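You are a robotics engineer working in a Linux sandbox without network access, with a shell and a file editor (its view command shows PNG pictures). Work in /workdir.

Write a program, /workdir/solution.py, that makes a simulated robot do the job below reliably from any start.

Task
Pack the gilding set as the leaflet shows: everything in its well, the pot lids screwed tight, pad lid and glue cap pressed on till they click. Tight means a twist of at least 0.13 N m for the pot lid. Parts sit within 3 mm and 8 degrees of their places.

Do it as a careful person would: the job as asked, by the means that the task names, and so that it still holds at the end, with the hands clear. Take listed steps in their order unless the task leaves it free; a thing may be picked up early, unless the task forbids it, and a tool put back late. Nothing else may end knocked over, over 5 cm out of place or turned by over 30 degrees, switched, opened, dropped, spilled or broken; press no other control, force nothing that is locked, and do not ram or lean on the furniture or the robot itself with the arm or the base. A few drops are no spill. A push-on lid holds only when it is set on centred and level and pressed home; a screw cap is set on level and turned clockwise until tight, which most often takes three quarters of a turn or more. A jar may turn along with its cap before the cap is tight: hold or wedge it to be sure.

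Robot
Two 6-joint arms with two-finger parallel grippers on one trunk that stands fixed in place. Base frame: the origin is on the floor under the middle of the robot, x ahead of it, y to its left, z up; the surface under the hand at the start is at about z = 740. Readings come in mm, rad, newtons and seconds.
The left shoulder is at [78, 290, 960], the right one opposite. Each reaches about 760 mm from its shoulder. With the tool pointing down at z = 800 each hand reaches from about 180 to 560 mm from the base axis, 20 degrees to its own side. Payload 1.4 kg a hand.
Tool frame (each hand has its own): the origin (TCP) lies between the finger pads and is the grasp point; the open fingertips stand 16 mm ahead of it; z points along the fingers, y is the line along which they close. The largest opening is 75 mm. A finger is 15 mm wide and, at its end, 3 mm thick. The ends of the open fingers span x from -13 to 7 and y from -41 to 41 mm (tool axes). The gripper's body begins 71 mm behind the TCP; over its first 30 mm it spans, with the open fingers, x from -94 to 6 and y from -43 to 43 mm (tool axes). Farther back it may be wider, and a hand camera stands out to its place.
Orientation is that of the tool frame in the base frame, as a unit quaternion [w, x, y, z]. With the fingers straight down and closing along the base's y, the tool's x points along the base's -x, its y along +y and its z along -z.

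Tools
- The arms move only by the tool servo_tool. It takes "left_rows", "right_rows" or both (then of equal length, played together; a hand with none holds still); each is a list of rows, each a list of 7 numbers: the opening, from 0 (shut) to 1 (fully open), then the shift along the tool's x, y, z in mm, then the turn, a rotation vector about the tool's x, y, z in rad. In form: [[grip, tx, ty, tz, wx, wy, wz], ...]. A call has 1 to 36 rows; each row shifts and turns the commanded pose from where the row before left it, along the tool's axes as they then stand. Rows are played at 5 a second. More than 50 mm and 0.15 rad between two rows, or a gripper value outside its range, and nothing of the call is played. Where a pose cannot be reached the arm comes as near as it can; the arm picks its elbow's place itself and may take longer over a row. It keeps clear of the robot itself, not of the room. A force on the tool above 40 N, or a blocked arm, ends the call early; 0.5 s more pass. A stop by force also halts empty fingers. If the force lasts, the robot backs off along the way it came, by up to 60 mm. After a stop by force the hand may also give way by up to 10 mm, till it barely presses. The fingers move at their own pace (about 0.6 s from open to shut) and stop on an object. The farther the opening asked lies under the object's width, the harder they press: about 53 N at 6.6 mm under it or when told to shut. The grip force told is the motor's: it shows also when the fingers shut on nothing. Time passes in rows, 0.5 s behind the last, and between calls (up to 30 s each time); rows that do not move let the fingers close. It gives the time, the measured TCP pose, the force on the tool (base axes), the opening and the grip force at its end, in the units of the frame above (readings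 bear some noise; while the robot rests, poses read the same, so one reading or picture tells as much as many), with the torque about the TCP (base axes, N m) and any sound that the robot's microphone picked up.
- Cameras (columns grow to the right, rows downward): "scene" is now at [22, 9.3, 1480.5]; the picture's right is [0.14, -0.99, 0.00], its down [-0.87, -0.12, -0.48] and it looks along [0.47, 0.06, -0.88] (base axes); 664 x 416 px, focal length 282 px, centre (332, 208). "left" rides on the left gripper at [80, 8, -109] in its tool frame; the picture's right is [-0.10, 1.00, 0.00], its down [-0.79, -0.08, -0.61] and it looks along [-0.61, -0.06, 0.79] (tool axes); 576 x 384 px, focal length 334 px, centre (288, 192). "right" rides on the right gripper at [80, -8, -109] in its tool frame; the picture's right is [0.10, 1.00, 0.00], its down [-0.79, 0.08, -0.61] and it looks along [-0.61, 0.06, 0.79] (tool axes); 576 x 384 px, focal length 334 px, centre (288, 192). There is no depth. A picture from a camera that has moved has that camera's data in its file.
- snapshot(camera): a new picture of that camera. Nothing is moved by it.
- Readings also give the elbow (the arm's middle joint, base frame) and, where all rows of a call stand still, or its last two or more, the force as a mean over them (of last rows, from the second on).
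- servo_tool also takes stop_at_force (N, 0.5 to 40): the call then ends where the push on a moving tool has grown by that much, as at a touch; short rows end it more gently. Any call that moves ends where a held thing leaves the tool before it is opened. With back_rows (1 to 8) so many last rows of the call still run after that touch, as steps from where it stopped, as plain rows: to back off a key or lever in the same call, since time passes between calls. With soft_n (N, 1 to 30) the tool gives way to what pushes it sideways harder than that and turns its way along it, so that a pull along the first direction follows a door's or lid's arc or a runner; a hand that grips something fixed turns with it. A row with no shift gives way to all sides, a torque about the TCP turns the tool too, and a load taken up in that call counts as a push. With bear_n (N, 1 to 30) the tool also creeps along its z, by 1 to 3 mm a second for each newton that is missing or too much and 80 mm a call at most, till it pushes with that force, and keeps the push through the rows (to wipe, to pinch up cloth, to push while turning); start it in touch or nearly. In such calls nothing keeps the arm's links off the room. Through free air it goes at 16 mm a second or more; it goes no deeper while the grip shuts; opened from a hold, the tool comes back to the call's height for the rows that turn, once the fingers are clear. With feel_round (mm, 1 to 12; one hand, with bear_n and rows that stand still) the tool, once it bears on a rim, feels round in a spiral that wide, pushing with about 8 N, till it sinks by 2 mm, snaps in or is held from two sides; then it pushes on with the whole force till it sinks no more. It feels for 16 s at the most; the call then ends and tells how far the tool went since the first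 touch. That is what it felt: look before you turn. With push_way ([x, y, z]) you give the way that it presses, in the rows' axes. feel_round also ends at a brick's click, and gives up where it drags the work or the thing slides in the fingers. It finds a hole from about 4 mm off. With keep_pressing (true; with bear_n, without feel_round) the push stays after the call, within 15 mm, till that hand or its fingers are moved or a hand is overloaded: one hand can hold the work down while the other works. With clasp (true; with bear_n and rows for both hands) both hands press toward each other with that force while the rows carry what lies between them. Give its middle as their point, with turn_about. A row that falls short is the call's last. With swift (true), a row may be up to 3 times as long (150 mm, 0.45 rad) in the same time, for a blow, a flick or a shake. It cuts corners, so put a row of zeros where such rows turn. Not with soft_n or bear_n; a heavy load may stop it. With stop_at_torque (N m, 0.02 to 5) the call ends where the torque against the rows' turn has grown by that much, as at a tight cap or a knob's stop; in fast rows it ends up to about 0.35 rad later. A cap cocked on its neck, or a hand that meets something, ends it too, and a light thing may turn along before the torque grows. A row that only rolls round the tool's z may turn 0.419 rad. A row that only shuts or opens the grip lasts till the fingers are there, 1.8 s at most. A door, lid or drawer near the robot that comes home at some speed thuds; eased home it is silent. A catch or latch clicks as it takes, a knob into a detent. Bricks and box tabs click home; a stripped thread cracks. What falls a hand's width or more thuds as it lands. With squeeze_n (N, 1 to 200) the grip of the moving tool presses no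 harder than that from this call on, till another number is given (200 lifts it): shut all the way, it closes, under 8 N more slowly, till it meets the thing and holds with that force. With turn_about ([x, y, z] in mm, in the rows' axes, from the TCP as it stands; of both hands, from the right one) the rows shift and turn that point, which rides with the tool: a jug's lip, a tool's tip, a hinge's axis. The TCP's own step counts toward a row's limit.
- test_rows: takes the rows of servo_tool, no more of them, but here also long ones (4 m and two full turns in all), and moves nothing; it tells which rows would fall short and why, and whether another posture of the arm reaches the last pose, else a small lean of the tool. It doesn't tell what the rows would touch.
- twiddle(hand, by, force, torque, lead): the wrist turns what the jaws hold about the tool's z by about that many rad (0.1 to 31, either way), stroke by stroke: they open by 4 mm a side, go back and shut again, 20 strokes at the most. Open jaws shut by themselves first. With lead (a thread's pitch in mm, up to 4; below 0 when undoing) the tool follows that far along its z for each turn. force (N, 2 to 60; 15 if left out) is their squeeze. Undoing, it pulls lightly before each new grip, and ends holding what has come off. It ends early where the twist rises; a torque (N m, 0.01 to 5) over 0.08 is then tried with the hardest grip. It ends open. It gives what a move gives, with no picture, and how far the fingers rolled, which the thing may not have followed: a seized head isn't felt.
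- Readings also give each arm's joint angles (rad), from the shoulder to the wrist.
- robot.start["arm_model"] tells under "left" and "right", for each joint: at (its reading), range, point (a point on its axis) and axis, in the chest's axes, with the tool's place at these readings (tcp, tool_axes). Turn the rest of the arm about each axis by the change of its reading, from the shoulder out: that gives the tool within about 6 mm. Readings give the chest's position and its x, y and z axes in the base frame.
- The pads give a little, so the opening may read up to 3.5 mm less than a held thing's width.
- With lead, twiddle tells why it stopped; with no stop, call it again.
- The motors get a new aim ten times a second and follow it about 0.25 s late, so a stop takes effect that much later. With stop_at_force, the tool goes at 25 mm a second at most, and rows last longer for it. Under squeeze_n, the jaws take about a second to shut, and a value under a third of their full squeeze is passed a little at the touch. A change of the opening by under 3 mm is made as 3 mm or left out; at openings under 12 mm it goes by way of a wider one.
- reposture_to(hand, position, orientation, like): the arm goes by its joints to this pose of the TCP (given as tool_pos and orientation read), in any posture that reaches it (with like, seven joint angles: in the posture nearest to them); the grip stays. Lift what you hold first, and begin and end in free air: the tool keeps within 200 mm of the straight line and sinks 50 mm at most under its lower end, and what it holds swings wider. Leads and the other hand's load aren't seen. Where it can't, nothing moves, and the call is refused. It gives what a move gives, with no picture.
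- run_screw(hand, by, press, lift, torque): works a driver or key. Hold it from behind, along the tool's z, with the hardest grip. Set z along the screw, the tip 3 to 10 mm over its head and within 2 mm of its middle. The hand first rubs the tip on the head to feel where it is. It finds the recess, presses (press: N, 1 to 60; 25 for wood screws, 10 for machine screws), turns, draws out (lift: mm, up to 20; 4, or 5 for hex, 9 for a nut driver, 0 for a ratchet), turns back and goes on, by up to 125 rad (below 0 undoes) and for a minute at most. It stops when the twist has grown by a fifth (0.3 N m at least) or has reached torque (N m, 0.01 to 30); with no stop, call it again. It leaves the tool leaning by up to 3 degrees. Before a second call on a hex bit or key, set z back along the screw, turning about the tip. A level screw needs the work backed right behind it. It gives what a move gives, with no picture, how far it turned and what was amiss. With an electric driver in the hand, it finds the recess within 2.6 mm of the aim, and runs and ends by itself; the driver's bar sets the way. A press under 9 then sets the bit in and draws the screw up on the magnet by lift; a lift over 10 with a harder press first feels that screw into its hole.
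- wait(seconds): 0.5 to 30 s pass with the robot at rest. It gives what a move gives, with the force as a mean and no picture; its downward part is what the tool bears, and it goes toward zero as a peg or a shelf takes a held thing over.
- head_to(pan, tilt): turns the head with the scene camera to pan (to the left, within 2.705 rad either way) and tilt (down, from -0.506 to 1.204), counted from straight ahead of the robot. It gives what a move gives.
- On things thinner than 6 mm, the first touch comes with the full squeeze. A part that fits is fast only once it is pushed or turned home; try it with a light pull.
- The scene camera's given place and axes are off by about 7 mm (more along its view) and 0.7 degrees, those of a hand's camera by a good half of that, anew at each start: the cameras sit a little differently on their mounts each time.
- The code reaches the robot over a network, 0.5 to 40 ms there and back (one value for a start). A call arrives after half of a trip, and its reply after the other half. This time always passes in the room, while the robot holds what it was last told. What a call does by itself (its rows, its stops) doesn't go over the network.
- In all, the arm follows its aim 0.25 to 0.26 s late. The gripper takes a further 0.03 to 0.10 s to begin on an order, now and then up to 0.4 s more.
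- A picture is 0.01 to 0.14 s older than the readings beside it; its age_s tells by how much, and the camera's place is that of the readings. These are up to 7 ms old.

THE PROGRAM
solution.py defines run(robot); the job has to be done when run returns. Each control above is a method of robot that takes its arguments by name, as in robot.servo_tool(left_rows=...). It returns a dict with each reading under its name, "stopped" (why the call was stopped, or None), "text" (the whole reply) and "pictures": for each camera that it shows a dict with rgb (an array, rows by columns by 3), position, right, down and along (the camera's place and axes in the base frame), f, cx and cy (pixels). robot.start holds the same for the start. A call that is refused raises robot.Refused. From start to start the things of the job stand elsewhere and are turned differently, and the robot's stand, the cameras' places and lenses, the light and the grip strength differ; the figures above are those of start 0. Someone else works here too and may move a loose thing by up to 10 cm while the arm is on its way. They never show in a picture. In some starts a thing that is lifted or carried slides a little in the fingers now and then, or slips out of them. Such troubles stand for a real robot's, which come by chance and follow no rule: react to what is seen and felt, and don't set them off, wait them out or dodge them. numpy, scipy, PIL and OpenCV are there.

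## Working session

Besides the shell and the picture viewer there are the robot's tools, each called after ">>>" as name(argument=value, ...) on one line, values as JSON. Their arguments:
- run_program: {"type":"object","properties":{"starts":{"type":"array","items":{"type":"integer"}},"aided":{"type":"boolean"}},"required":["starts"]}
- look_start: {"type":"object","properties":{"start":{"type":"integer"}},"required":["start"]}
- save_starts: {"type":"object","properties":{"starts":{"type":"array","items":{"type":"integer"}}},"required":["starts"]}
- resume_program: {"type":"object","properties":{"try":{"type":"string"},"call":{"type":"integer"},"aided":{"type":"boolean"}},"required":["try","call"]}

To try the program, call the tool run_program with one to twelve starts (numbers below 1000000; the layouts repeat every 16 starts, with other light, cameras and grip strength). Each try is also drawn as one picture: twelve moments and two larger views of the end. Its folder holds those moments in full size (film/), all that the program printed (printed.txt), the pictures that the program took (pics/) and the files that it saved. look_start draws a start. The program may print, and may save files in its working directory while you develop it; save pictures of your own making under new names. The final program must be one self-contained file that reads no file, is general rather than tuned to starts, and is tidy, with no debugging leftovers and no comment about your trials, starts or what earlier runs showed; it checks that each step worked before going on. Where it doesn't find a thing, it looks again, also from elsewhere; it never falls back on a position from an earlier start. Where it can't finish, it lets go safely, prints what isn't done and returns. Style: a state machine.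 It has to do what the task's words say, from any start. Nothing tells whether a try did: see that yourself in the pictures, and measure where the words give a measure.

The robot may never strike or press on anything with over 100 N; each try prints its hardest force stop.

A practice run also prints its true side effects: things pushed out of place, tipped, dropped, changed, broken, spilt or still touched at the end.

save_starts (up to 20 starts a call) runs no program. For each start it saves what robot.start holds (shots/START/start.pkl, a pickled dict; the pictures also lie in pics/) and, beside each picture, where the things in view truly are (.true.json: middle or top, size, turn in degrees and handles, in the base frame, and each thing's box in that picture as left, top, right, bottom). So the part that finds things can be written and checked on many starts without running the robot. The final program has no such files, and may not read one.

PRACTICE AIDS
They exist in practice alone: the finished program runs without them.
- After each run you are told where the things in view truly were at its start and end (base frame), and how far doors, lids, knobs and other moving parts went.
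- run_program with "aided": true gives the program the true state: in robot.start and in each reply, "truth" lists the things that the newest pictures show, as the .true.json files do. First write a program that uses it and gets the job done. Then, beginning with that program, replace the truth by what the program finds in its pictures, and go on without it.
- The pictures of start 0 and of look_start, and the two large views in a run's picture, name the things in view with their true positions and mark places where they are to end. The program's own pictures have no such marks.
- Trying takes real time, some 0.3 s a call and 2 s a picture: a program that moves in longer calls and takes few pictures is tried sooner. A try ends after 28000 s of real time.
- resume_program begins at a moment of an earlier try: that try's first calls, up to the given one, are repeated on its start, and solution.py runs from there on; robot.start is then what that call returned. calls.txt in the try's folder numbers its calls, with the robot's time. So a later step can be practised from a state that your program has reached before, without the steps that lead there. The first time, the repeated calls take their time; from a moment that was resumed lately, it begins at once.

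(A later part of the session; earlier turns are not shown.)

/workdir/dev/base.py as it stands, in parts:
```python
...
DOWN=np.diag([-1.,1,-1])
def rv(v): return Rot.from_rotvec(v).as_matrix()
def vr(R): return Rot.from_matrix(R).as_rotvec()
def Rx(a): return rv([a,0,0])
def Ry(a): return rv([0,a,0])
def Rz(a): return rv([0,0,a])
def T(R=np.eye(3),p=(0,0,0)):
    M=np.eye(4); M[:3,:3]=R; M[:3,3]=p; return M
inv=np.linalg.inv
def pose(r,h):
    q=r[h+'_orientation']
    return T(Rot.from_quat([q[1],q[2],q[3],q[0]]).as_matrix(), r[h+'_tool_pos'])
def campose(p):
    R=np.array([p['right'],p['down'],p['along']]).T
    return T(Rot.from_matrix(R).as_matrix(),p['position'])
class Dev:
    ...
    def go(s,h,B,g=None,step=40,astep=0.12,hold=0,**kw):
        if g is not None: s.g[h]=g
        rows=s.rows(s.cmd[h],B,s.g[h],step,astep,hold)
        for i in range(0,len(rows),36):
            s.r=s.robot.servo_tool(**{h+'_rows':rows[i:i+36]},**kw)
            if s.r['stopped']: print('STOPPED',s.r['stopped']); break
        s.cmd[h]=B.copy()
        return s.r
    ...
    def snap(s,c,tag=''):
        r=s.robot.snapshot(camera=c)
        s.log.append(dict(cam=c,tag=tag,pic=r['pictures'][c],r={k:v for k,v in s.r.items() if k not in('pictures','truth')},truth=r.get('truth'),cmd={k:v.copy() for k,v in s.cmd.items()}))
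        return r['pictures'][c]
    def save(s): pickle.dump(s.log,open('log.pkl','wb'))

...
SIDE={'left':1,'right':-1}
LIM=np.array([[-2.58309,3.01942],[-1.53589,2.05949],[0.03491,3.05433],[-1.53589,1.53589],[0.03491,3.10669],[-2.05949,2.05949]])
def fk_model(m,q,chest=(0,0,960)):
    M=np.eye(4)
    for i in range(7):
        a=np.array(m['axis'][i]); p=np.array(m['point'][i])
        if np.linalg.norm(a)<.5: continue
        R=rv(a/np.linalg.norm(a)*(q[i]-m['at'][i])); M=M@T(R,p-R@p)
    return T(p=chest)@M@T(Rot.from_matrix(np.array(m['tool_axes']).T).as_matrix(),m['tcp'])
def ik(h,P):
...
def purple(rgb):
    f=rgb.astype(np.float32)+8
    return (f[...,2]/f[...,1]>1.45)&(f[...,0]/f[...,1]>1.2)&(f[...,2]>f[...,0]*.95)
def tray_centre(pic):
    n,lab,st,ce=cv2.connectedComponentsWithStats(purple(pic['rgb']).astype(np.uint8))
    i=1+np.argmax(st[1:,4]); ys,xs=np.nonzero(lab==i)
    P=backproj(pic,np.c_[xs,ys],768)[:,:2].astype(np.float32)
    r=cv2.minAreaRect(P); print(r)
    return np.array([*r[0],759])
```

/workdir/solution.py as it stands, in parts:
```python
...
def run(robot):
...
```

View /workdir/v/a.png

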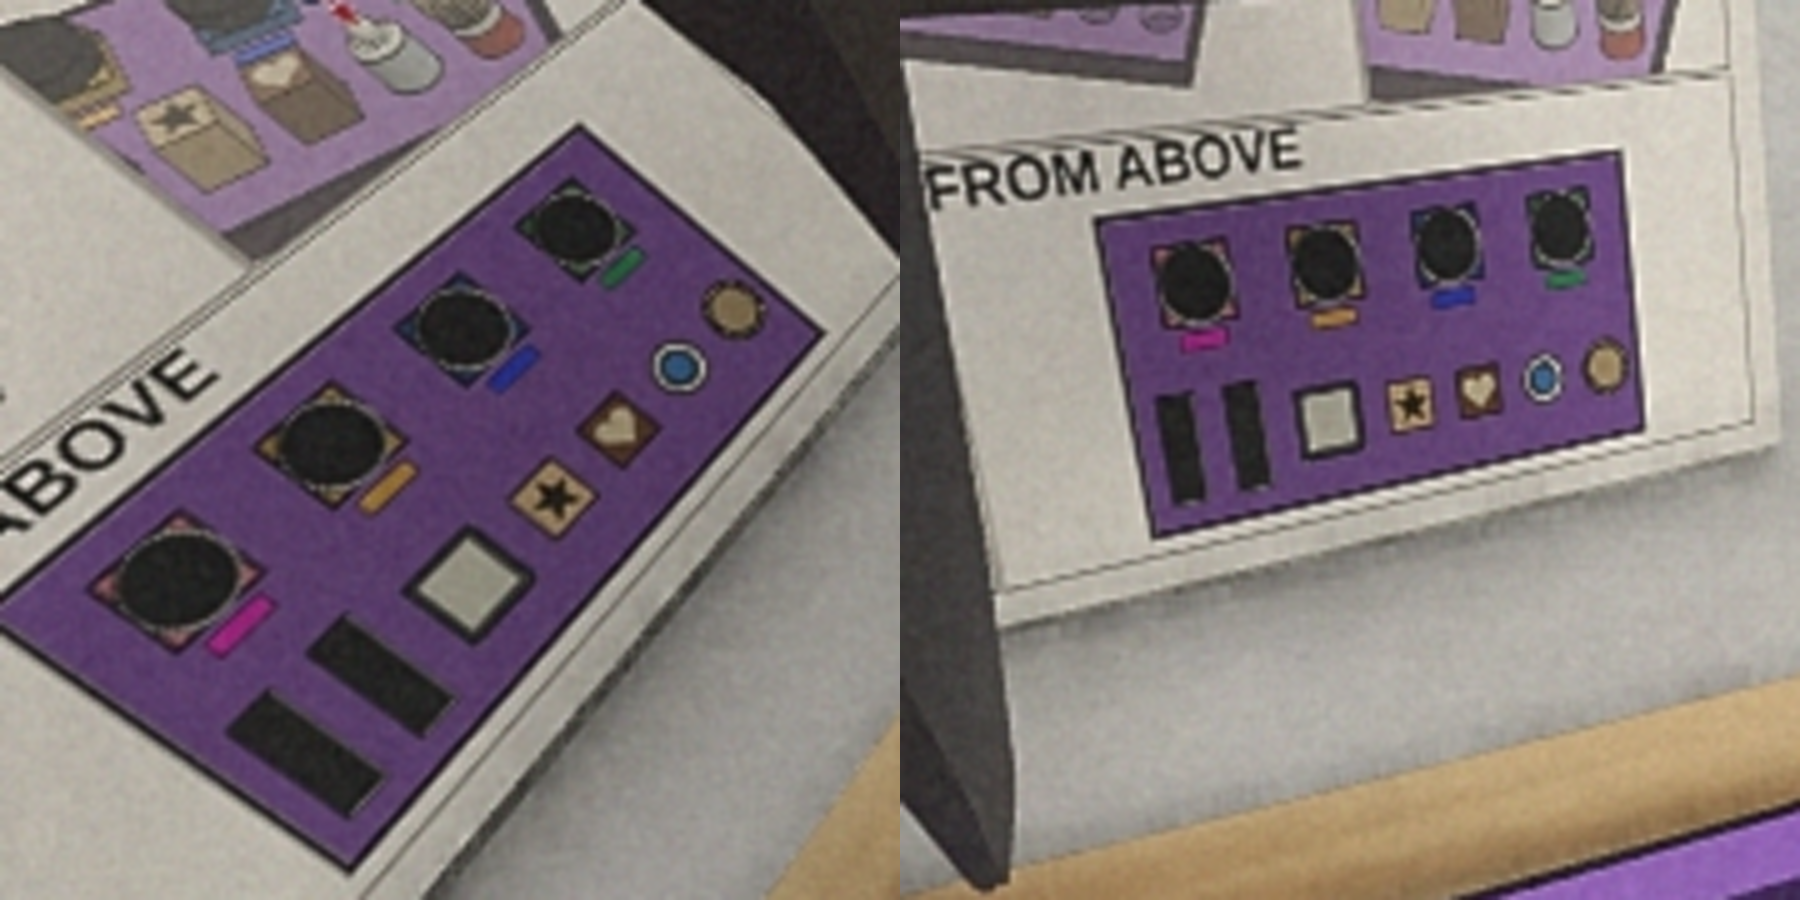

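```bash
cd /workdir; python3 -c "
import pickle,cv2,numpy as np,sys
sys.path.insert(0,'dev')
d=pickle.load(open(f'shots/1/start.pkl','rb'))
im=d['pictures']['left']['rgb'][::-1,::-1,::-1]
big=cv2.resize(im,None,fx=2.5,fy=2.5,interpolation=cv2.INTER_CUBIC)
src=np.float32([[636,378],[1177,336],[1321,572],[642,624]])
k=5;dst=np.float32([[0,0],[290,0],[290,150],[0,150]])*k+50
H=cv2.getPerspectiveTransform(src,dst)
o=cv2.warpPerspective(big,H,(290*k+100,150*k+100))
for u in range(-140,141,10):
    x=(u+145)*k+50; cv2.line(o,(x,30),(x,45),(0,0,255)); cv2.putText(o,str(u),(x-15,25),0,.4,(255,0,0))
for v in range(-70,71,10):
    y=(75-v)*k+50; cv2.line(o,(30,y),(45,y),(0,0,255)); cv2.putText(o,str(v),(0,y+4),0,.4,(255,0,0))
cv2.imwrite('v/a.png',o)
"
```

```text
(no output)
```

View /workdir/v/a.png

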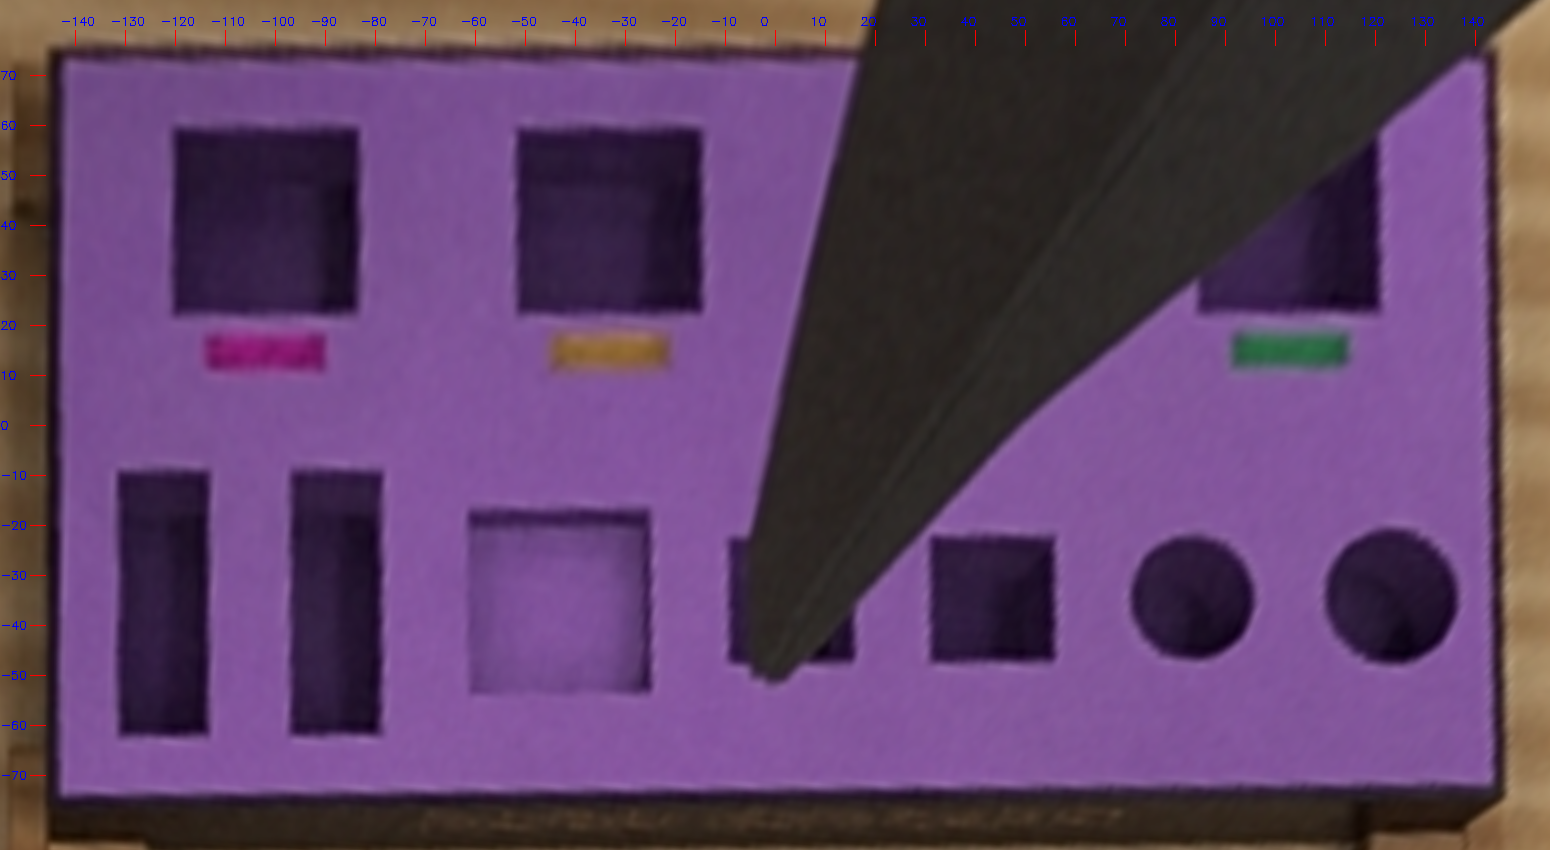

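```bash
cd /workdir; cat > dev/traycal.py <<'EOF'
import sys; sys.path.insert(0,'/workdir/dev')
from base import *
from scipy.ndimage import map_coordinates, gaussian_filter1d
from scipy.optimize import least_squares
np.set_printoptions(precision=2,suppress=True,linewidth=170)
W0=[('r',0,0,286,146)]+[('r',u,41,37.4,37.4) for u in(-102,-34,34,102)]+[('r',-122,-35,18.4,52.4),('r',-88,-35,18.4,52.4),('r',-43,-35,36.4,36.4),('r',3,-35,25,25),('r',43,-35,25,25),('c',83,-35,25,25),('c',123,-35,27,27)]
def samples(W,step=3):
    P=[];N=[];I=[];U=[]
    for i,(k,u,v,a,b) in enumerate(W):
        if k=='r':
            a0,b0=W0[i][3:]
            for n,L in(((1,0),b0),((-1,0),b0),((0,1),a0),((0,-1),a0)):
                n=np.array(n); t=np.array([-n[1],n[0]])
                for s in np.linspace(-.5+2/L,.5-2/L,max(3,int(L/(step*(2 if i==0 else 1))))):
                    e=n*.5+t*s; P.append([u,v]+e*[a,b]); N.append(n*(-1 if i==0 else 1)); I.append(i); U.append(e)
        else:
            for t in np.linspace(0,2*np.pi,28,endpoint=False):
                n=np.array([np.cos(t),np.sin(t)]); P.append([u,v]+n*a/2); N.append(n); I.append(i); U.append(n/2)
    z=np.zeros((len(P),1))
    return np.hstack([P,z]),np.hstack([N,z]),np.array(I),np.array(U)
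def proj(K,M,P):
    q=P@M[:3,:3].T+M[:3,3]; x=q[:,:2]/np.maximum(q[:,2:],10)
    x=x*(1+K[3]*(x*x).sum(1,keepdims=True))
    return x*K[0]+K[1:3]
def topscore(rgb):
    f=rgb.astype(np.float32)
    return np.clip(f[...,2]-f[...,1],0,None)*purple(rgb)
def match(rgb,K,M,P,N,rng):
    uv=proj(K,M,P); t=proj(K,M,P+np.cross(N,[0,0,1.])*.5)-uv; n=np.c_[-t[:,1],t[:,0]]; n/=np.linalg.norm(n,axis=1,keepdims=True)+1e-9
    n*=np.sign(((proj(K,M,P+N*.5)-uv)*n).sum(1))[:,None]
    s=np.arange(-rng-3,rng+3.01,.25); X=uv[:,None]+n[:,None]*s[None,:,None]
    lum=rgb.astype(np.float32)@np.float32([.3,.3,.4])
    v=map_coordinates(lum,[X[...,1],X[...,0]],order=1,cval=np.nan)
    pm=map_coordinates(purple(rgb).astype(np.float32),[X[...,1],X[...,0]],order=0)
    g=gaussian_filter1d(v,3,axis=1,order=1)*4
    g[:,:12]=0;g[:,-12:]=0; g=np.nan_to_num(g)
    g=g*np.roll(pm,-10,1)*(np.roll(pm,10,1)>.5 if False else 1)
    j=g.argmax(1); r=np.arange(len(P)); a,b,c=g[r,j-1],g[r,j],g[r,np.minimum(j+1,len(s)-1)]
    off=s[j]+.25*np.clip(.5*(a-c)/np.minimum(a-2*b+c,-1e-6),-1,1)
    ok=(b>7)&(j>12)&(j<len(s)-13)
    return uv+n*off[:,None],n,ok
def upd(M,x): return T(rv(x[:3]),x[3:])@M
def fit(rgb,K,M,W):
    P,N,I,U=samples(W)
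    for rng in(16,10,6,4,2,2):
        X,n,ok=match(rgb,K,M,P,N,rng)
        if ok.sum()<20: return M,None
        f=lambda x:np.r_[((proj(K,upd(M,x),P[ok])-X[ok])*n[ok]).sum(1),x[:3]*3,x[3:]*.01]
        M=upd(M,least_squares(f,np.zeros(6),loss='cauchy',f_scale=rng/6,x_scale=[.01]*3+[1]*3).x)
    res=((proj(K,M,P)-X)*n).sum(1); ok&=abs(res)<.8
    return M,(X,n,ok,res)
def template(W):
    im=np.zeros((400,700),np.float32)
    for i,(k,u,v,a,b) in enumerate(W):
        if k=='r': cv2.rectangle(im,(int(350+u-a/2),int(200+v-b/2)),(int(350+u+a/2),int(200+v+b/2)),1. if i in(0,7) else 0.,-1)
        else: cv2.circle(im,(int(350+u),int(200+v)),int(a/2),0.,-1)
    return im
def coarse(rgb,K,M):
    sc=topscore(rgb); thr=.6*np.percentile(sc[sc>0],80); m=(sc>thr).astype(np.float32)
    dark=((rgb.max(2)<85)&~purple(rgb)).astype(np.uint8); dark=cv2.morphologyEx(dark,cv2.MORPH_OPEN,np.ones((9,9),np.uint8))
    m=(m*2-1)*(1-dark); tp=template(W0)*2-1
    ys,xs=np.mgrid[4:384:8,4:576:8]; uv=np.c_[xs.ravel(),ys.ravel()]; val=m[ys,xs].ravel(); rays=np.c_[(uv-K[1:3])/K[0],np.ones(len(uv))]
    tpb=cv2.GaussianBlur(tp,(0,0),2)
    best=(-1e9,)
    for a in np.radians(np.arange(-8,8.1,1.)):
      for b in np.radians(np.arange(-8,8.1,1.)):
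        for c in np.radians([-4,0,4]):
            Mi=inv(T(rv([a,b,c]))@M); d=rays@Mi[:3,:3].T; q=Mi[:3,3]-d*(Mi[2,3]/np.minimum(d[:,2:],-.05))
            s=(tpb[np.clip(q[:,1]+200,0,399).astype(int),np.clip(q[:,0]+350,0,699).astype(int)]*val).sum()
            if s>best[0]: best=(s,inv(Mi))
    return best[1]
if __name__=='__main__':
    out=[]
    for run,c in(('005_start0',(482,50)),('005_start14',(432,0))):
        TR=T(Rz(-np.pi/2),[*c,768])
        for e in pickle.load(open(f'runs/{run}/log.pkl','rb')):
            if e['tag']!='tray': continue
            p=e['pic']; K=np.array([p['f'],p['cx']-.5,p['cy']-.5,0]); C=campose(p); M=coarse(p['rgb'],K,inv(C)@TR)
            M,m=fit(p['rgb'],K,M,W0)
            if m is None: print('fail'); continue
            Ct=TR@inv(M); Pm=pose(e['r'],e['cam']); Pt=Ct@inv(C)@Pm
            print(run[4:],e['cam'],m[2].sum(),'%.2f'%m[3][m[2]].std(),'cam',Ct[:3,3]-C[:3,3],'tcp',Pt[:3,3]-Pm[:3,3],'rot tool',np.degrees(vr(Pm[:3,:3].T@Pt[:3,:3])))
            out.append(dict(run=run,e=e,M=M,m=m,K=K,TR=TR))
    pickle.dump(out,open('dev/tr.pkl','wb'))
EOF
python3 dev/traycal.py
```

```text
start0 left 445 0.33 cam [-8.19  0.7  -2.31] tcp [-7.78  3.48 -5.39] rot tool [-1.58  1.46  0.7 ]
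start0 left 190 0.32 cam [-5.33  3.14  0.52] tcp [-4.85  6.98 -4.49] rot tool [-1.02  2.59  0.64]
start0 left 347 0.35 cam [-6.33 -3.33  0.25] tcp [-7.33 -0.52 -2.17] rot tool [-1.9   1.07  0.67]
start0 left 381 0.35 cam [ 0.95 -6.35 -7.7 ] tcp [ 1.92 -3.78 -4.37] rot tool [-0.63 -1.86  0.6 ]
start0 left 472 0.39 cam [-6.88  0.56  2.6 ] tcp [-8.01  3.66 -0.69] rot tool [-1.14  1.81  0.5 ]
start0 left 450 0.33 cam [-4.34 -5.06 -5.08] tcp [-4.03 -2.22 -3.99] rot tool [-1.93 -0.65  0.67]
start0 left 307 0.33 cam [ 0.32 -8.49 -4.81] tcp [ 0.37 -6.24 -2.69] rot tool [-1.27 -1.29  0.9 ]
start0 left 425 0.31 cam [-3.26 -8.77 -6.51] tcp [-2.23 -4.26 -4.79] rot tool [-1.65 -1.88  0.48]
start0 left 237 0.31 cam [-5.21 -5.89 -1.09] tcp [-6.48 -2.76 -2.66] rot tool [-1.9   1.14  0.94]
start0 left 330 0.36 cam [-3.58  4.8   2.19] tcp [-4.65  8.37 -2.29] rot tool [-0.18  2.44  0.41]
start0 left 241 0.31 cam [-6.08  2.38  0.7 ] tcp [-6.29  6.01 -4.17] rot tool [-0.89  2.5   0.85]
start0 left 453 0.35 cam [-7.61 -3.12 -2.15] tcp [-8.11 -0.76 -4.05] rot tool [-1.72  0.81  0.78]
start0 left 388 0.30 cam [-4.23 -8.39 -4.74] tcp [-3.21 -3.98 -3.77] rot tool [-1.86 -1.5   0.29]
start0 left 279 0.32 cam [-5.37 -3.94 -1.32] tcp [-6.36 -1.73 -3.34] rot tool [-1.79  0.81  0.78]
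start0 left 310 0.30 cam [-6.61 -4.49 -3.53] tcp [-7.17 -2.11 -5.21] rot tool [-1.82  0.72  0.86]
start0 left 228 0.21 cam [-5.41 -2.74 -2.67] tcp [-6.44 -1.48 -4.85] rot tool [-1.23  0.97  0.87]
start0 right 285 0.29 cam [-1.89 -4.99 -4.37] tcp [-2.34 -6.37 -5.61] rot tool [ 1.86  0.37 -1.51]
start0 right 257 0.30 cam [-4.73 -8.64 -6.48] tcp [-3.07 -9.15 -4.07] rot tool [ 0.97 -1.34 -1.71]
start0 right 481 0.27 cam [ 2.03 -8.01 -2.46] tcp [  2.13 -10.63  -4.53] rot tool [ 2.14  0.91 -1.37]
start0 right 216 0.27 cam [-10.05  -1.8   -5.91] tcp [-5.69 -4.25 -3.79] rot tool [-0.32 -1.97 -1.68]
start0 right 507 0.30 cam [-2.8  -6.97 -3.83] tcp [-2.35 -8.17 -3.63] rot tool [ 1.8  -0.28 -1.58]
start0 right 249 0.31 cam [-2.6  -6.52 -4.54] tcp [-1.87 -7.91 -3.21] rot tool [ 1.93 -0.75 -1.63]
start0 right 317 0.35 cam [-9.1   0.36 -7.86] tcp [-5.93 -2.95 -5.88] rot tool [ 0.03 -1.97 -1.52]
start0 right 471 0.28 cam [ 1.28 -8.38 -2.68] tcp [  1.07 -10.48  -4.47] rot tool [ 1.91  0.78 -1.43]
start0 right 519 0.28 cam [ 0.2  -9.79 -4.33] tcp [  0.4  -10.74  -4.56] rot tool [ 1.85 -0.02 -1.91]
start0 right 313 0.35 cam [ 1.66 -5.18  1.05] tcp [ 1.02 -7.22 -2.39] rot tool [ 1.39  1.57 -1.74]
start0 right 238 0.35 cam [-10.63  -4.75  -7.79] tcp [-5.87 -6.01 -5.62] rot tool [-0.05 -2.   -1.97]
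start0 right 561 0.31 cam [-2.65 -9.44 -7.64] tcp [ -1.51 -10.17  -5.92] rot tool [ 1.51 -1.05 -1.85]
start0 right 541 0.33 cam [ -2.86 -10.23  -6.97] tcp [ -1.6  -10.54  -4.63] rot tool [ 1.38 -1.26 -1.97]
start0 right 455 0.29 cam [ 0.28 -6.86 -2.43] tcp [-0.39 -8.27 -5.11] rot tool [ 1.67  1.12 -1.61]
start0 right 411 0.23 cam [-2.87 -6.68 -5.84] tcp [-2.6  -7.93 -5.74] rot tool [ 1.81 -0.32 -1.65]
start0 right 411 0.31 cam [-0.98 -8.41 -4.78] tcp [-1.12 -9.24 -5.51] rot tool [ 1.75  0.19 -1.84]
start14 left 215 0.29 cam [4.96 4.3  0.93] tcp [ 2.97  8.56 -8.8 ] rot tool [ 0.08  4.55 -1.76]
start14 left 184 0.32 cam [6.55 4.58 0.73] tcp [ 3.8   8.83 -8.96] rot tool [ 0.02  4.61 -1.48]
start14 left 85 0.11 cam [16.95  8.36 -2.11] tcp [ 10.37   9.9  -13.23] rot tool [-0.17  5.49 -0.2 ]
start14 left 346 0.37 cam [5.5  6.17 2.06] tcp [ 3.45 12.25 -6.34] rot tool [ 0.8   4.57 -1.62]
start14 left 214 0.34 cam [5.19 4.8  3.69] tcp [ 3.99 13.   -5.11] rot tool [-0.35  4.86 -2.7 ]
start14 left 313 0.37 cam [ 9.87  1.18 -2.88] tcp [ 3.17  9.2  -6.92] rot tool [-3.81  1.36 -2.46]
start14 left 332 0.36 cam [10.68  2.84 -3.28] tcp [ 3.87 10.71 -5.83] rot tool [-4.38  1.21 -1.32]
start14 left 372 0.32 cam [10.84  5.65 -5.75] tcp [ 5.99 13.05 -8.92] rot tool [-4.24  0.93 -0.69]
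start14 left 441 0.35 cam [1.86 4.32 1.99] tcp [ 0.52  8.85 -6.12] rot tool [ 1.27  4.11 -2.28]
start14 left 131 0.25 cam [12.83  3.37 -3.9 ] tcp [ 4.69  8.92 -6.95] rot tool [-4.98  0.43 -0.5 ]
start14 left 429 0.38 cam [7.38 3.27 4.41] tcp [ 2.6   9.56 -2.41] rot tool [ 0.61  4.47 -1.86]
start14 left 294 0.33 cam [6.27 4.56 2.24] tcp [ 3.4  10.52 -7.24] rot tool [-0.64  4.65 -2.08]
start14 left 490 0.30 cam [10.46  7.1  -6.96] tcp [  7.86  14.35 -11.53] rot tool [-4.03  1.51 -0.27]
start14 left 436 0.36 cam [ 8.03  1.52 -1.03] tcp [ 5.15 10.3  -3.77] rot tool [-2.69  2.92 -1.03]
start14 left 292 0.31 cam [ 4.5   5.9  -1.54] tcp [  4.94  11.94 -11.37] rot tool [-1.22  4.57 -1.4 ]
start14 left 409 0.32 cam [ 9.38  3.4  -6.51] tcp [ 3.89 10.77 -9.39] rot tool [-4.26  0.33 -1.02]
start14 right 307 0.31 cam [ 0.79 -7.87  3.61] tcp [-0.06 -4.73 -0.3 ] rot tool [ 1.45  1.94 -2.7 ]
start14 right 370 0.28 cam [ 2.98 -9.3   1.5 ] tcp [-1.38 -4.59 -0.43] rot tool [-0.89  1.63 -2.58]
start14 right 456 0.32 cam [  2.44 -10.62   2.1 ] tcp [-0.39 -6.95 -3.72] rot tool [-0.13  2.31 -3.15]
start14 right 315 0.29 cam [-1.06 -9.31  1.56] tcp [-2.16 -4.64 -3.02] rot tool [ 0.52  2.22 -3.22]
start14 right 420 0.36 cam [ 5.43 -6.5   1.08] tcp [-0.01 -5.13  1.82] rot tool [-1.49  0.26 -1.95]
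start14 right 238 0.30 cam [ 7.25 -8.57  0.19] tcp [ 0.83 -7.06 -4.13] rot tool [-1.13  1.98 -2.84]
start14 right 179 0.16 cam [ 5.77 -7.43  3.53] tcp [ 2.16 -2.44  1.04] rot tool [-0.7   2.04 -2.15]
start14 right 431 0.32 cam [-1.75 -9.26 -0.34] tcp [-1.94 -6.22 -4.06] rot tool [ 1.38  1.72 -3.17]
start14 right 326 0.39 cam [ 5.73 -7.87  4.89] tcp [ 3.43 -3.28  1.89] rot tool [ 0.88  2.26 -2.39]
start14 right 333 0.36 cam [  6.36 -12.28  -0.86] tcp [ 0.36 -8.01 -3.96] rot tool [-1.44  1.72 -2.86]
start14 right 428 0.32 cam [  4.61 -10.86   3.37] tcp [ 0.89 -7.05 -0.41] rot tool [ 0.06  2.21 -2.56]
start14 right 403 0.35 cam [  5.02 -10.92   0.01] tcp [-0.2  -6.   -0.38] rot tool [-1.41  1.35 -2.6 ]
start14 right 349 0.36 cam [ 6.82 -8.2   1.22] tcp [ 0.46 -5.7   0.47] rot tool [-1.69  1.01 -2.24]
start14 right 176 0.26 cam [  6.62 -12.72  -1.31] tcp [ 1.35 -8.31 -5.  ] rot tool [-1.09  2.17 -2.61]
start14 right 321 0.32 cam [ 9.74 -7.08  0.77] tcp [ 4.81 -4.43 -1.42] rot tool [ 3.3   1.67 -1.64]
start14 right 323 0.34 cam [ 1.93 -9.32  3.82] tcp [ 1.52 -4.04  2.89] rot tool [-0.39  1.58 -2.07]
```

```bash
cd /workdir; cat > dev/ba.py <<'EOF'
from traycal import *
from scipy.sparse import lil_matrix
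out=pickle.load(open('dev/tr.pkl','rb'))
W=[list(w) for w in W0]
groups=sorted({(o['run'],o['e']['cam']) for o in out})
Ks={g:out[0]['K'].copy() for g in groups}
for it in range(3):
    P,N,I,U=samples(W)
    for o in out:
        g=(o['run'],o['e']['cam']); o['M'],o['m']=fit(o['e']['pic']['rgb'],Ks[g],o['M'],W); o['g']=g
    nW=len(W)*4; nK=len(groups)*4
    W_=np.array([w[1:] for w in W],float)
    def unpack(x):
        Wn=W_+x[:nW].reshape(-1,4); Wn[0]=W_[0]
        return Wn,{g:Ks[g]+x[nW+4*i:nW+4*i+4] for i,g in enumerate(groups)}
    def f(x):
        Wn,K=unpack(x); P=np.c_[Wn[I,:2]+U*Wn[I,2:],np.zeros(len(I))]
        return np.concatenate([((proj(K[o['g']],upd(o['M'],x[nW+nK+6*i:][:6]),P[o['m'][2]])-o['m'][0][o['m'][2]])*o['m'][1][o['m'][2]]).sum(1) for i,o in enumerate(out)])
    x=np.zeros(nW+nK+6*len(out))
    for k in range(2):
        r=f(x); J=np.zeros((len(r),len(x)),np.float32)
        for j in range(nW+nK):
            d=np.zeros(len(x)); d[j]=1e-4; J[:,j]=(f(x+d)-r)/1e-4
        idx=np.concatenate([[i]*o['m'][2].sum() for i,o in enumerate(out)])
        for j in range(6):
            d=np.zeros(len(x)); d[nW+nK+j::6]=1e-5; J[np.arange(len(r)),nW+nK+6*idx+j]=(f(x+d)-r)/1e-5
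        w=1/np.sqrt(1+(r/.3)**2); J=J*w[:,None]
        x-=np.linalg.solve(J.T@J+1e-6*np.eye(len(x)),J.T@(r*w))
    Wn,Ks=unpack(x); print(f(x).std())
    for w,n in zip(W,Wn): w[1:]=n
    for i,o in enumerate(out): o['M']=upd(o['M'],x[nW+nK+6*i:][:6])
print(Wn); 
for g in groups: print(g,Ks[g][:3],Ks[g][3])
for o in out: o['K']=Ks[o['g']]
pickle.dump(out,open('dev/tr2.pkl','wb'))
EOF
cd dev && sed -i "s#'dev/tr#'/workdir/dev/tr#" ba.py && time python3 ba.py
```

```text
1.0078230606404965
0.4263565460474754
0.21014420717234986
[[   0.      0.    286.    146.  ]
 [-102.84   40.41   37.37   37.52]
 [ -34.29   40.39   37.36   37.5 ]
 [  34.3    40.38   37.35   37.5 ]
 [ 102.85   40.39   37.32   37.49]
 [-122.79  -35.43   18.13   52.53]
 [ -88.57  -35.42   18.17   52.55]
 [ -44.26  -35.47   36.46   36.58]
 [   2.03  -35.45   25.25   25.32]
 [  42.29  -35.46   25.21   25.27]
 [  82.54  -35.46   25.12   25.15]
 [ 122.79  -35.47   27.13   27.15]]
('005_start0', 'left') [334.33 286.98 192.29] 0.00020513128989582577
('005_start0', 'right') [334.5  288.31 192.39] 4.915910192832878e-05
('005_start14', 'left') [333.16 287.64 191.27] -0.0011579416759642926
('005_start14', 'right') [333.88 287.34 191.93] 0.0006439408269146228
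real	0m16.139s
user	0m14.850s
sys	0m2.260s
```

```bash
cd /workdir/dev; cat > em.py <<'EOF'
from traycal import *
out=pickle.load(open('/workdir/dev/tr2.pkl','rb'))
Wn=np.array([[0,0,286,146],[-102.84,40.4,37.4,37.4],[-34.29,40.4,37.4,37.4],[34.29,40.4,37.4,37.4],[102.84,40.4,37.4,37.4],[-122.79,-35.45,18.15,52.55],[-88.57,-35.45,18.15,52.55],[-44.26,-35.45,36.5,36.5],[2.03,-35.45,25.25,25.25],[42.29,-35.45,25.25,25.25],[82.54,-35.45,25.15,25.15],[122.79,-35.45,27.15,27.15]])
W=[[w[0],*(n*.9965)] for w,n in zip(W0,Wn)]
K=np.array([334.3,287.5,191.5,0])
for o in out: o['M'],o['m']=fit(o['e']['pic']['rgb'],K,o['M'],W)
pickle.dump(out,open('/workdir/dev/tr3.pkl','wb'))
EOF
python3 em.py; cat > em2.py <<'EOF'
from traycal import *
out=pickle.load(open('/workdir/dev/tr3.pkl','rb'))
for g in sorted({o['g'] for o in out}):
    O=[o for o in out if o['g']==g and o['m'][2].sum()>150]; h=g[1]
    m=pickle.load(open(f'/workdir/shots/{g[0][9:]}/start.pkl','rb'))['arm_model'][h]
    X0=inv(pose(O[0]['e']['r'],h))@campose(O[0]['e']['pic'])
    def res(x,mode):
        r=[]
        for o in O:
            q=np.array(o['e']['r'][h+'_joint angles']); dq=np.insert(x[:6],2,0)
            Pm=pose(o['e']['r'],h); F0=fk_model(m,q); P=fk_model(m,q+dq)@inv(F0)@Pm
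            P=T(p=x[12:15])@P@T(rv(x[15:18]))
            C=P@X0@T(rv(x[6:9]),x[9:12]); Ct=o['TR']@inv(o['M'])
            r.append(np.r_[(Ct@inv(X0))[:3,3]-(C@inv(X0))[:3,3],np.degrees(vr(Ct[:3,:3]@C[:3,:3].T))*3])
        r=np.array(r)
        if mode==2: return r
        return np.r_[r.ravel(),x[:6]*10,x[6:9]*100,x[9:12]*.2,x[12:15]*(.03 if mode else 100),x[15:18]*1000]
    for mode in (0,1):
        x=least_squares(res,np.zeros(18),args=(mode,)).x
        r=res(x,2); print(g,'dq',np.degrees(x[:6]),'cam',np.degrees(x[6:9]),x[9:12],'off',x[12:15],'\n  rms',r.std(0)/[1,1,1,3,3,3])
print(X0.round(4))
EOF
python3 em2.py
```

```text
('005_start0', 'left') dq [ 0.26  0.52 -0.3   0.6   1.66 -0.43] cam [ 0.05 -0.2   0.03] [-5.13 -4.53 -3.91] off [ 0. -0. -0.] 
  rms [0.54 1.05 0.63 0.17 0.1  0.13]
('005_start0', 'left') dq [ 0.47 -0.25  0.28  0.9   1.7  -0.24] cam [-0.02 -0.19  0.02] [-4.67 -4.6  -4.31] off [ 3.61 -0.4  -3.41] 
  rms [0.47 0.73 0.51 0.17 0.11 0.13]
('005_start0', 'right') dq [ 0.54  0.42 -0.81  1.32  2.55 -0.93] cam [0.4  0.28 0.36] [-3.92 -3.92 -0.51] off [0. 0. 0.] 
  rms [0.73 0.98 0.73 0.14 0.13 0.12]
('005_start0', 'right') dq [ 0.45 -0.53  1.17  0.39  2.58 -1.02] cam [0.35 0.34 0.42] [-4.42 -2.89 -1.79] off [3.84 4.09 0.23] 
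  rms [0.51 0.67 0.78 0.13 0.11 0.12]
('005_start14', 'left') dq [-1.1   1.98 -2.05  3.6   0.53  0.27] cam [ 0.42 -0.03 -0.04] [0.8  2.14 2.84] off [ 0. -0. -0.] 
  rms [1.14 2.21 1.66 0.25 0.25 0.15]
('005_start14', 'left') dq [-0.    0.01  0.98  2.69  0.56  1.3 ] cam [0.29 0.15 0.08] [0.96 0.77 1.94] off [13.77  0.84 -0.73] 
  rms [0.62 0.8  1.07 0.18 0.13 0.16]
('005_start14', 'right') dq [-1.04  0.55 -0.34  0.9  -1.45 -3.25] cam [ 0.37  0.14 -0.02] [ 2.48  1.3  -1.81] off [0. 0. 0.] 
  rms [0.89 1.29 1.25 0.15 0.32 0.11]
('005_start14', 'right') dq [-0.65 -0.37  0.75  1.03 -1.39 -2.91] cam [0.21 0.2  0.06] [ 1.72  0.85 -2.54] off [ 5.87  0.89 -2.76] 
  rms [0.62 0.54 0.97 0.19 0.28 0.11]
[[   0.1    -0.79   -0.61   79.25]
 [   1.      0.08    0.06   -7.3 ]
 [   0.     -0.61    0.79 -110.41]
 [   0.      0.      0.      1.  ]]
```

```bash
cd /workdir; cat >> dev/base.py <<'EOF'
def feasible(h,P,mm=8,am=.04):
    q,m=ik(h,P); return m>mm and (q>LIM[:,0]+am).all() and (q<LIM[:,1]-am).all()
def goto(d,h,B,g=None,hold=1,**kw):
    d.cmd[h]=pose(d.r,h); return d.go(h,B,g,hold=hold,**kw)
EOF
cat > solution.py <<'EOF'
import sys; sys.path.insert(0,'/workdir/dev')
from base import *
def run(robot):
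    d=Dev(robot)
    park={'left':T(DOWN,[250,480,1000]),'right':T(DOWN,[250,-480,1000])}
    for h in park: d.go(h,park[h],hold=1)
    d.snap('scene','park')
    things={(t['name'],tuple(t['centre'])):t for t in robot.start['truth']+d.log[-1]['truth']}
    c=tray_centre(d.log[-1]['pic'])
    rng=np.random.default_rng(int(d.r['left_tool_pos'][0]*10))
    for h in ('left','right'):
        s=SIDE[h]
        goto(d,h,T(Ry(-1.2)@DOWN,[480,s*380,1150]))
        for g in (1,0.75,0.5,0.25,0.0,1.0):
            d.go(h,d.cmd[h],g=g,hold=3); d.snap(h,'grip')
        goto(d,h,T(DOWN,[350,s*250,930]))
        k=0
        while k<6:
            p=c+[rng.uniform(-90,60),rng.uniform(-120,120),rng.uniform(70,130)]
            R=Rz(rng.uniform(-1.3,1.3))@Ry(rng.uniform(-.55,.3))@Rx(rng.uniform(-.25,.25))@DOWN
            if not feasible(h,T(R,p)): continue
            goto(d,h,T(R,p),hold=2); d.snap(h,'tray'); k+=1
        for t in sorted(things.values(),key=lambda t:t['centre'][0]):
            p=np.array(t['centre'])
            if 'gilding' in t['name'] or (p[1]>30)!=(s>0): continue
            az=np.arctan2(p[1]-s*300,p[0]-60)
            P=pose(d.r,h); P[2,3]=max(P[2,3],860); goto(d,h,P,hold=0)
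            for up,turn in((860,0),(t['foot_top_z'][1]+28,rng.uniform(-.6,.6))):
                for tilt in np.arange(0,.8,.05):
                    B=T(Rz(az+turn)@Ry(-tilt)@DOWN,[p[0],p[1],up])
                    if feasible(h,B): break
                else: continue
                if up==860: B[:3,3]=p-B[:3,2]*(up-p[2])
                goto(d,h,B,hold=1); d.snap(h,t['name'])
        P=pose(d.r,h); P[2,3]=900; goto(d,h,P,hold=0)
        goto(d,h,park[h])
    goto(d,'left',T(DOWN,[420,130,900]))
    for yaw in (0,1.0,-1.0):
        goto(d,'left',T(Rz(yaw)@DOWN,[420,130,900]))
        goto(d,'right',T(Rz(1.57)@Ry(-.8)@DOWN,[400,-110,1020]),hold=2)
        d.snap('right','other'); d.snap('left','other'); d.snap('scene','other')
    d.log.append(dict(tag='things',things=things,cam=''))
    d.save()
EOF
```

```text
(no output)
```

>>> run_program(starts=[1,4], aided=true)

```text
start 1: the program ran to its end; ended at 157 s after 155 calls; force stops 0; side effects: none; picture: runs/006_start1/film.png
truly, at the start (base frame, mm): gold flake pot middle [400.0, 312.0, 766.0], turned -46.0 degrees; blue flake pot middle [464.0, 336.0, 766.0], turned 80.0 degrees; green flake pot middle [376.0, 233.0, 766.0], turned 38.0 degrees; set sponge middle [332.0, -163.0, 763.0], turned -32.0 degrees; set sponge middle [347.0, -265.0, 763.0], turned -90.0 degrees; felt glue pad middle [488.0, -411.0, 749.0], turned -69.0 degrees; new star stamp middle [412.0, -279.0, 772.0], turned -48.0 degrees; new heart stamp middle [515.0, -347.0, 772.0], turned 77.0 degrees; tacky glue dropper middle [643.0, -278.0, 752.0], turned 92.0 degrees; stubby dusting brush middle [632.0, -402.0, 754.0], turned 56.0 degrees; pot lid middle [332.0, 300.0, 756.0], turned -90.0 degrees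; pot lid middle [365.0, 110.0, 756.0], turned -123.0 degrees; pot lid middle [287.0, 106.0, 755.0], turned -66.0 degrees; pot lid middle [552.0, 358.0, 756.0], turned 117.0 degrees; dropper cap middle [618.0, -67.0, 748.0], turned 4.0 degrees; gilding set project board middle [447.0, 0.0, 748.0], turned -90.0 degrees
truly, at the end (base frame, mm): magenta flake pot middle [569.0, 249.0, 766.0], turned -127.0 degrees; gold flake pot middle [400.0, 312.0, 766.0], turned -46.0 degrees; blue flake pot middle [464.0, 336.0, 766.0], turned 80.0 degrees; green flake pot middle [346.0, 167.0, 766.0], turned 41.0 degrees; set sponge middle [332.0, -163.0, 763.0], turned -32.0 degrees; set sponge middle [347.0, -265.0, 763.0], turned -90.0 degrees; felt glue pad middle [488.0, -411.0, 749.0], turned -69.0 degrees; new star stamp middle [412.0, -279.0, 772.0], turned -48.0 degrees; new heart stamp middle [515.0, -347.0, 772.0], turned 77.0 degrees; tacky glue dropper middle [643.0, -278.0, 752.0], turned 92.0 degrees; stubby dusting brush middle [632.0, -402.0, 754.0], turned 56.0 degrees; pot lid middle [332.0, 300.0, 756.0], turned -90.0 degrees; pot lid middle [365.0, 110.0, 756.0], turned -123.0 degrees; pot lid middle [287.0, 106.0, 755.0], turned -66.0 degrees; pot lid middle [552.0, 358.0, 756.0], turned 117.0 degrees; dropper cap middle [618.0, -67.0, 748.0], turned 4.0 degrees
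((487.3794250488281, 2.6337432861328125), (148.83685302734375, 292.7744140625), 0.9534944891929626)

start 4: the program ran to its end; ended at 159 s after 155 calls; force stops 0; side effects: none; picture: runs/006_start4/film.png
truly, at the start (base frame, mm): magenta flake pot middle [244.0, 346.0, 766.0], turned -84.0 degrees; gold flake pot middle [357.0, 400.0, 766.0], turned -90.0 degrees; blue flake pot middle [419.0, 450.0, 766.0], turned 32.0 degrees; green flake pot middle [212.0, 166.0, 758.0], turned 164.0 degrees; set sponge middle [523.0, -94.0, 763.0], turned -73.0 degrees; set sponge middle [297.0, -165.0, 763.0], turned -90.0 degrees; felt glue pad middle [308.0, 137.0, 760.0], turned 164.0 degrees; new star stamp middle [312.0, -255.0, 772.0], turned -21.0 degrees; new heart stamp middle [431.0, -213.0, 772.0], turned -17.0 degrees; tacky glue dropper middle [584.0, -216.0, 770.0], turned 162.0 degrees; stubby dusting brush middle [443.0, -316.0, 771.0], turned 112.0 degrees; pot lid middle [282.0, 400.0, 756.0], turned -90.0 degrees; pot lid middle [269.0, 259.0, 756.0], turned 101.0 degrees; pot lid middle [682.0, 405.0, 745.0], turned 159.0 degrees; pot lid middle [314.0, 485.0, 752.0], turned -39.0 degrees; glue pad lid middle [454.0, -161.0, 757.0], turned 77.0 degrees
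truly, at the end (base frame, mm): magenta flake pot middle [244.0, 346.0, 766.0], turned -84.0 degrees; gold flake pot middle [357.0, 400.0, 766.0], turned -90.0 degrees; blue flake pot middle [419.0, 450.0, 766.0], turned 32.0 degrees; green flake pot middle [212.0, 166.0, 758.0], turned 164.0 degrees; set sponge middle [523.0, -94.0, 763.0], turned -73.0 degrees; set sponge middle [297.0, -165.0, 763.0], turned -90.0 degrees; felt glue pad middle [308.0, 137.0, 760.0], turned 164.0 degrees; new star stamp middle [312.0, -255.0, 772.0], turned -21.0 degrees; new heart stamp middle [431.0, -213.0, 772.0], turned -17.0 degrees; tacky glue dropper middle [584.0, -216.0, 770.0], turned 162.0 degrees; stubby dusting brush middle [443.0, -316.0, 771.0], turned 112.0 degrees; pot lid middle [282.0, 400.0, 756.0], turned -90.0 degrees; pot lid middle [269.0, 259.0, 756.0], turned 101.0 degrees; pot lid middle [314.0, 485.0, 752.0], turned -39.0 degrees; glue pad lid middle [454.0, -161.0, 757.0], turned 77.0 degrees; dropper cap middle [532.0, -145.0, 759.0], turned -71.0 degrees
((422.0340576171875, 104.04212951660156), (146.11309814453125, 284.9018859863281), 0.7831529974937439)
```

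```bash
cd /workdir; cat > dev/mont.py <<'EOF'
import cv2,numpy as np
def mont(ims,n,path='/workdir/v/a.png',rgb=True):
    ims=list(ims); 
    H=max(i.shape[0] for i in ims); W=max(i.shape[1] for i in ims)
    ims=[np.pad(i,((0,H-i.shape[0]),(0,W-i.shape[1]),(0,0))) for i in ims]
    while len(ims)%n: ims.append(np.zeros_like(ims[0]))
    M=np.vstack([np.hstack(ims[i:i+n]) for i in range(0,len(ims),n)])
    cv2.imwrite(path,M[...,::-1] if rgb else M)
def up(im,k): return cv2.resize(np.ascontiguousarray(im),None,fx=k,fy=k,interpolation=cv2.INTER_CUBIC)
EOF
python3 -c "
import sys; sys.path.insert(0,'dev')
from base import *; from mont import *
ims=[]
for run in ('006_start1','006_start4'):
  L=pickle.load(open(f'runs/{run}/log.pkl','rb'))
  E=[e for e in L if e['tag'] not in('park','grip','tray','other','things')]
  for e in E:
    if e['cmd'][e['cam']][2,3]>850: continue
    ims.append(up(e['pic']['rgb'][::-1,::-1][160:300,218:358],2))
print(len(ims)); mont(ims,7)
"
```

```text
36
```

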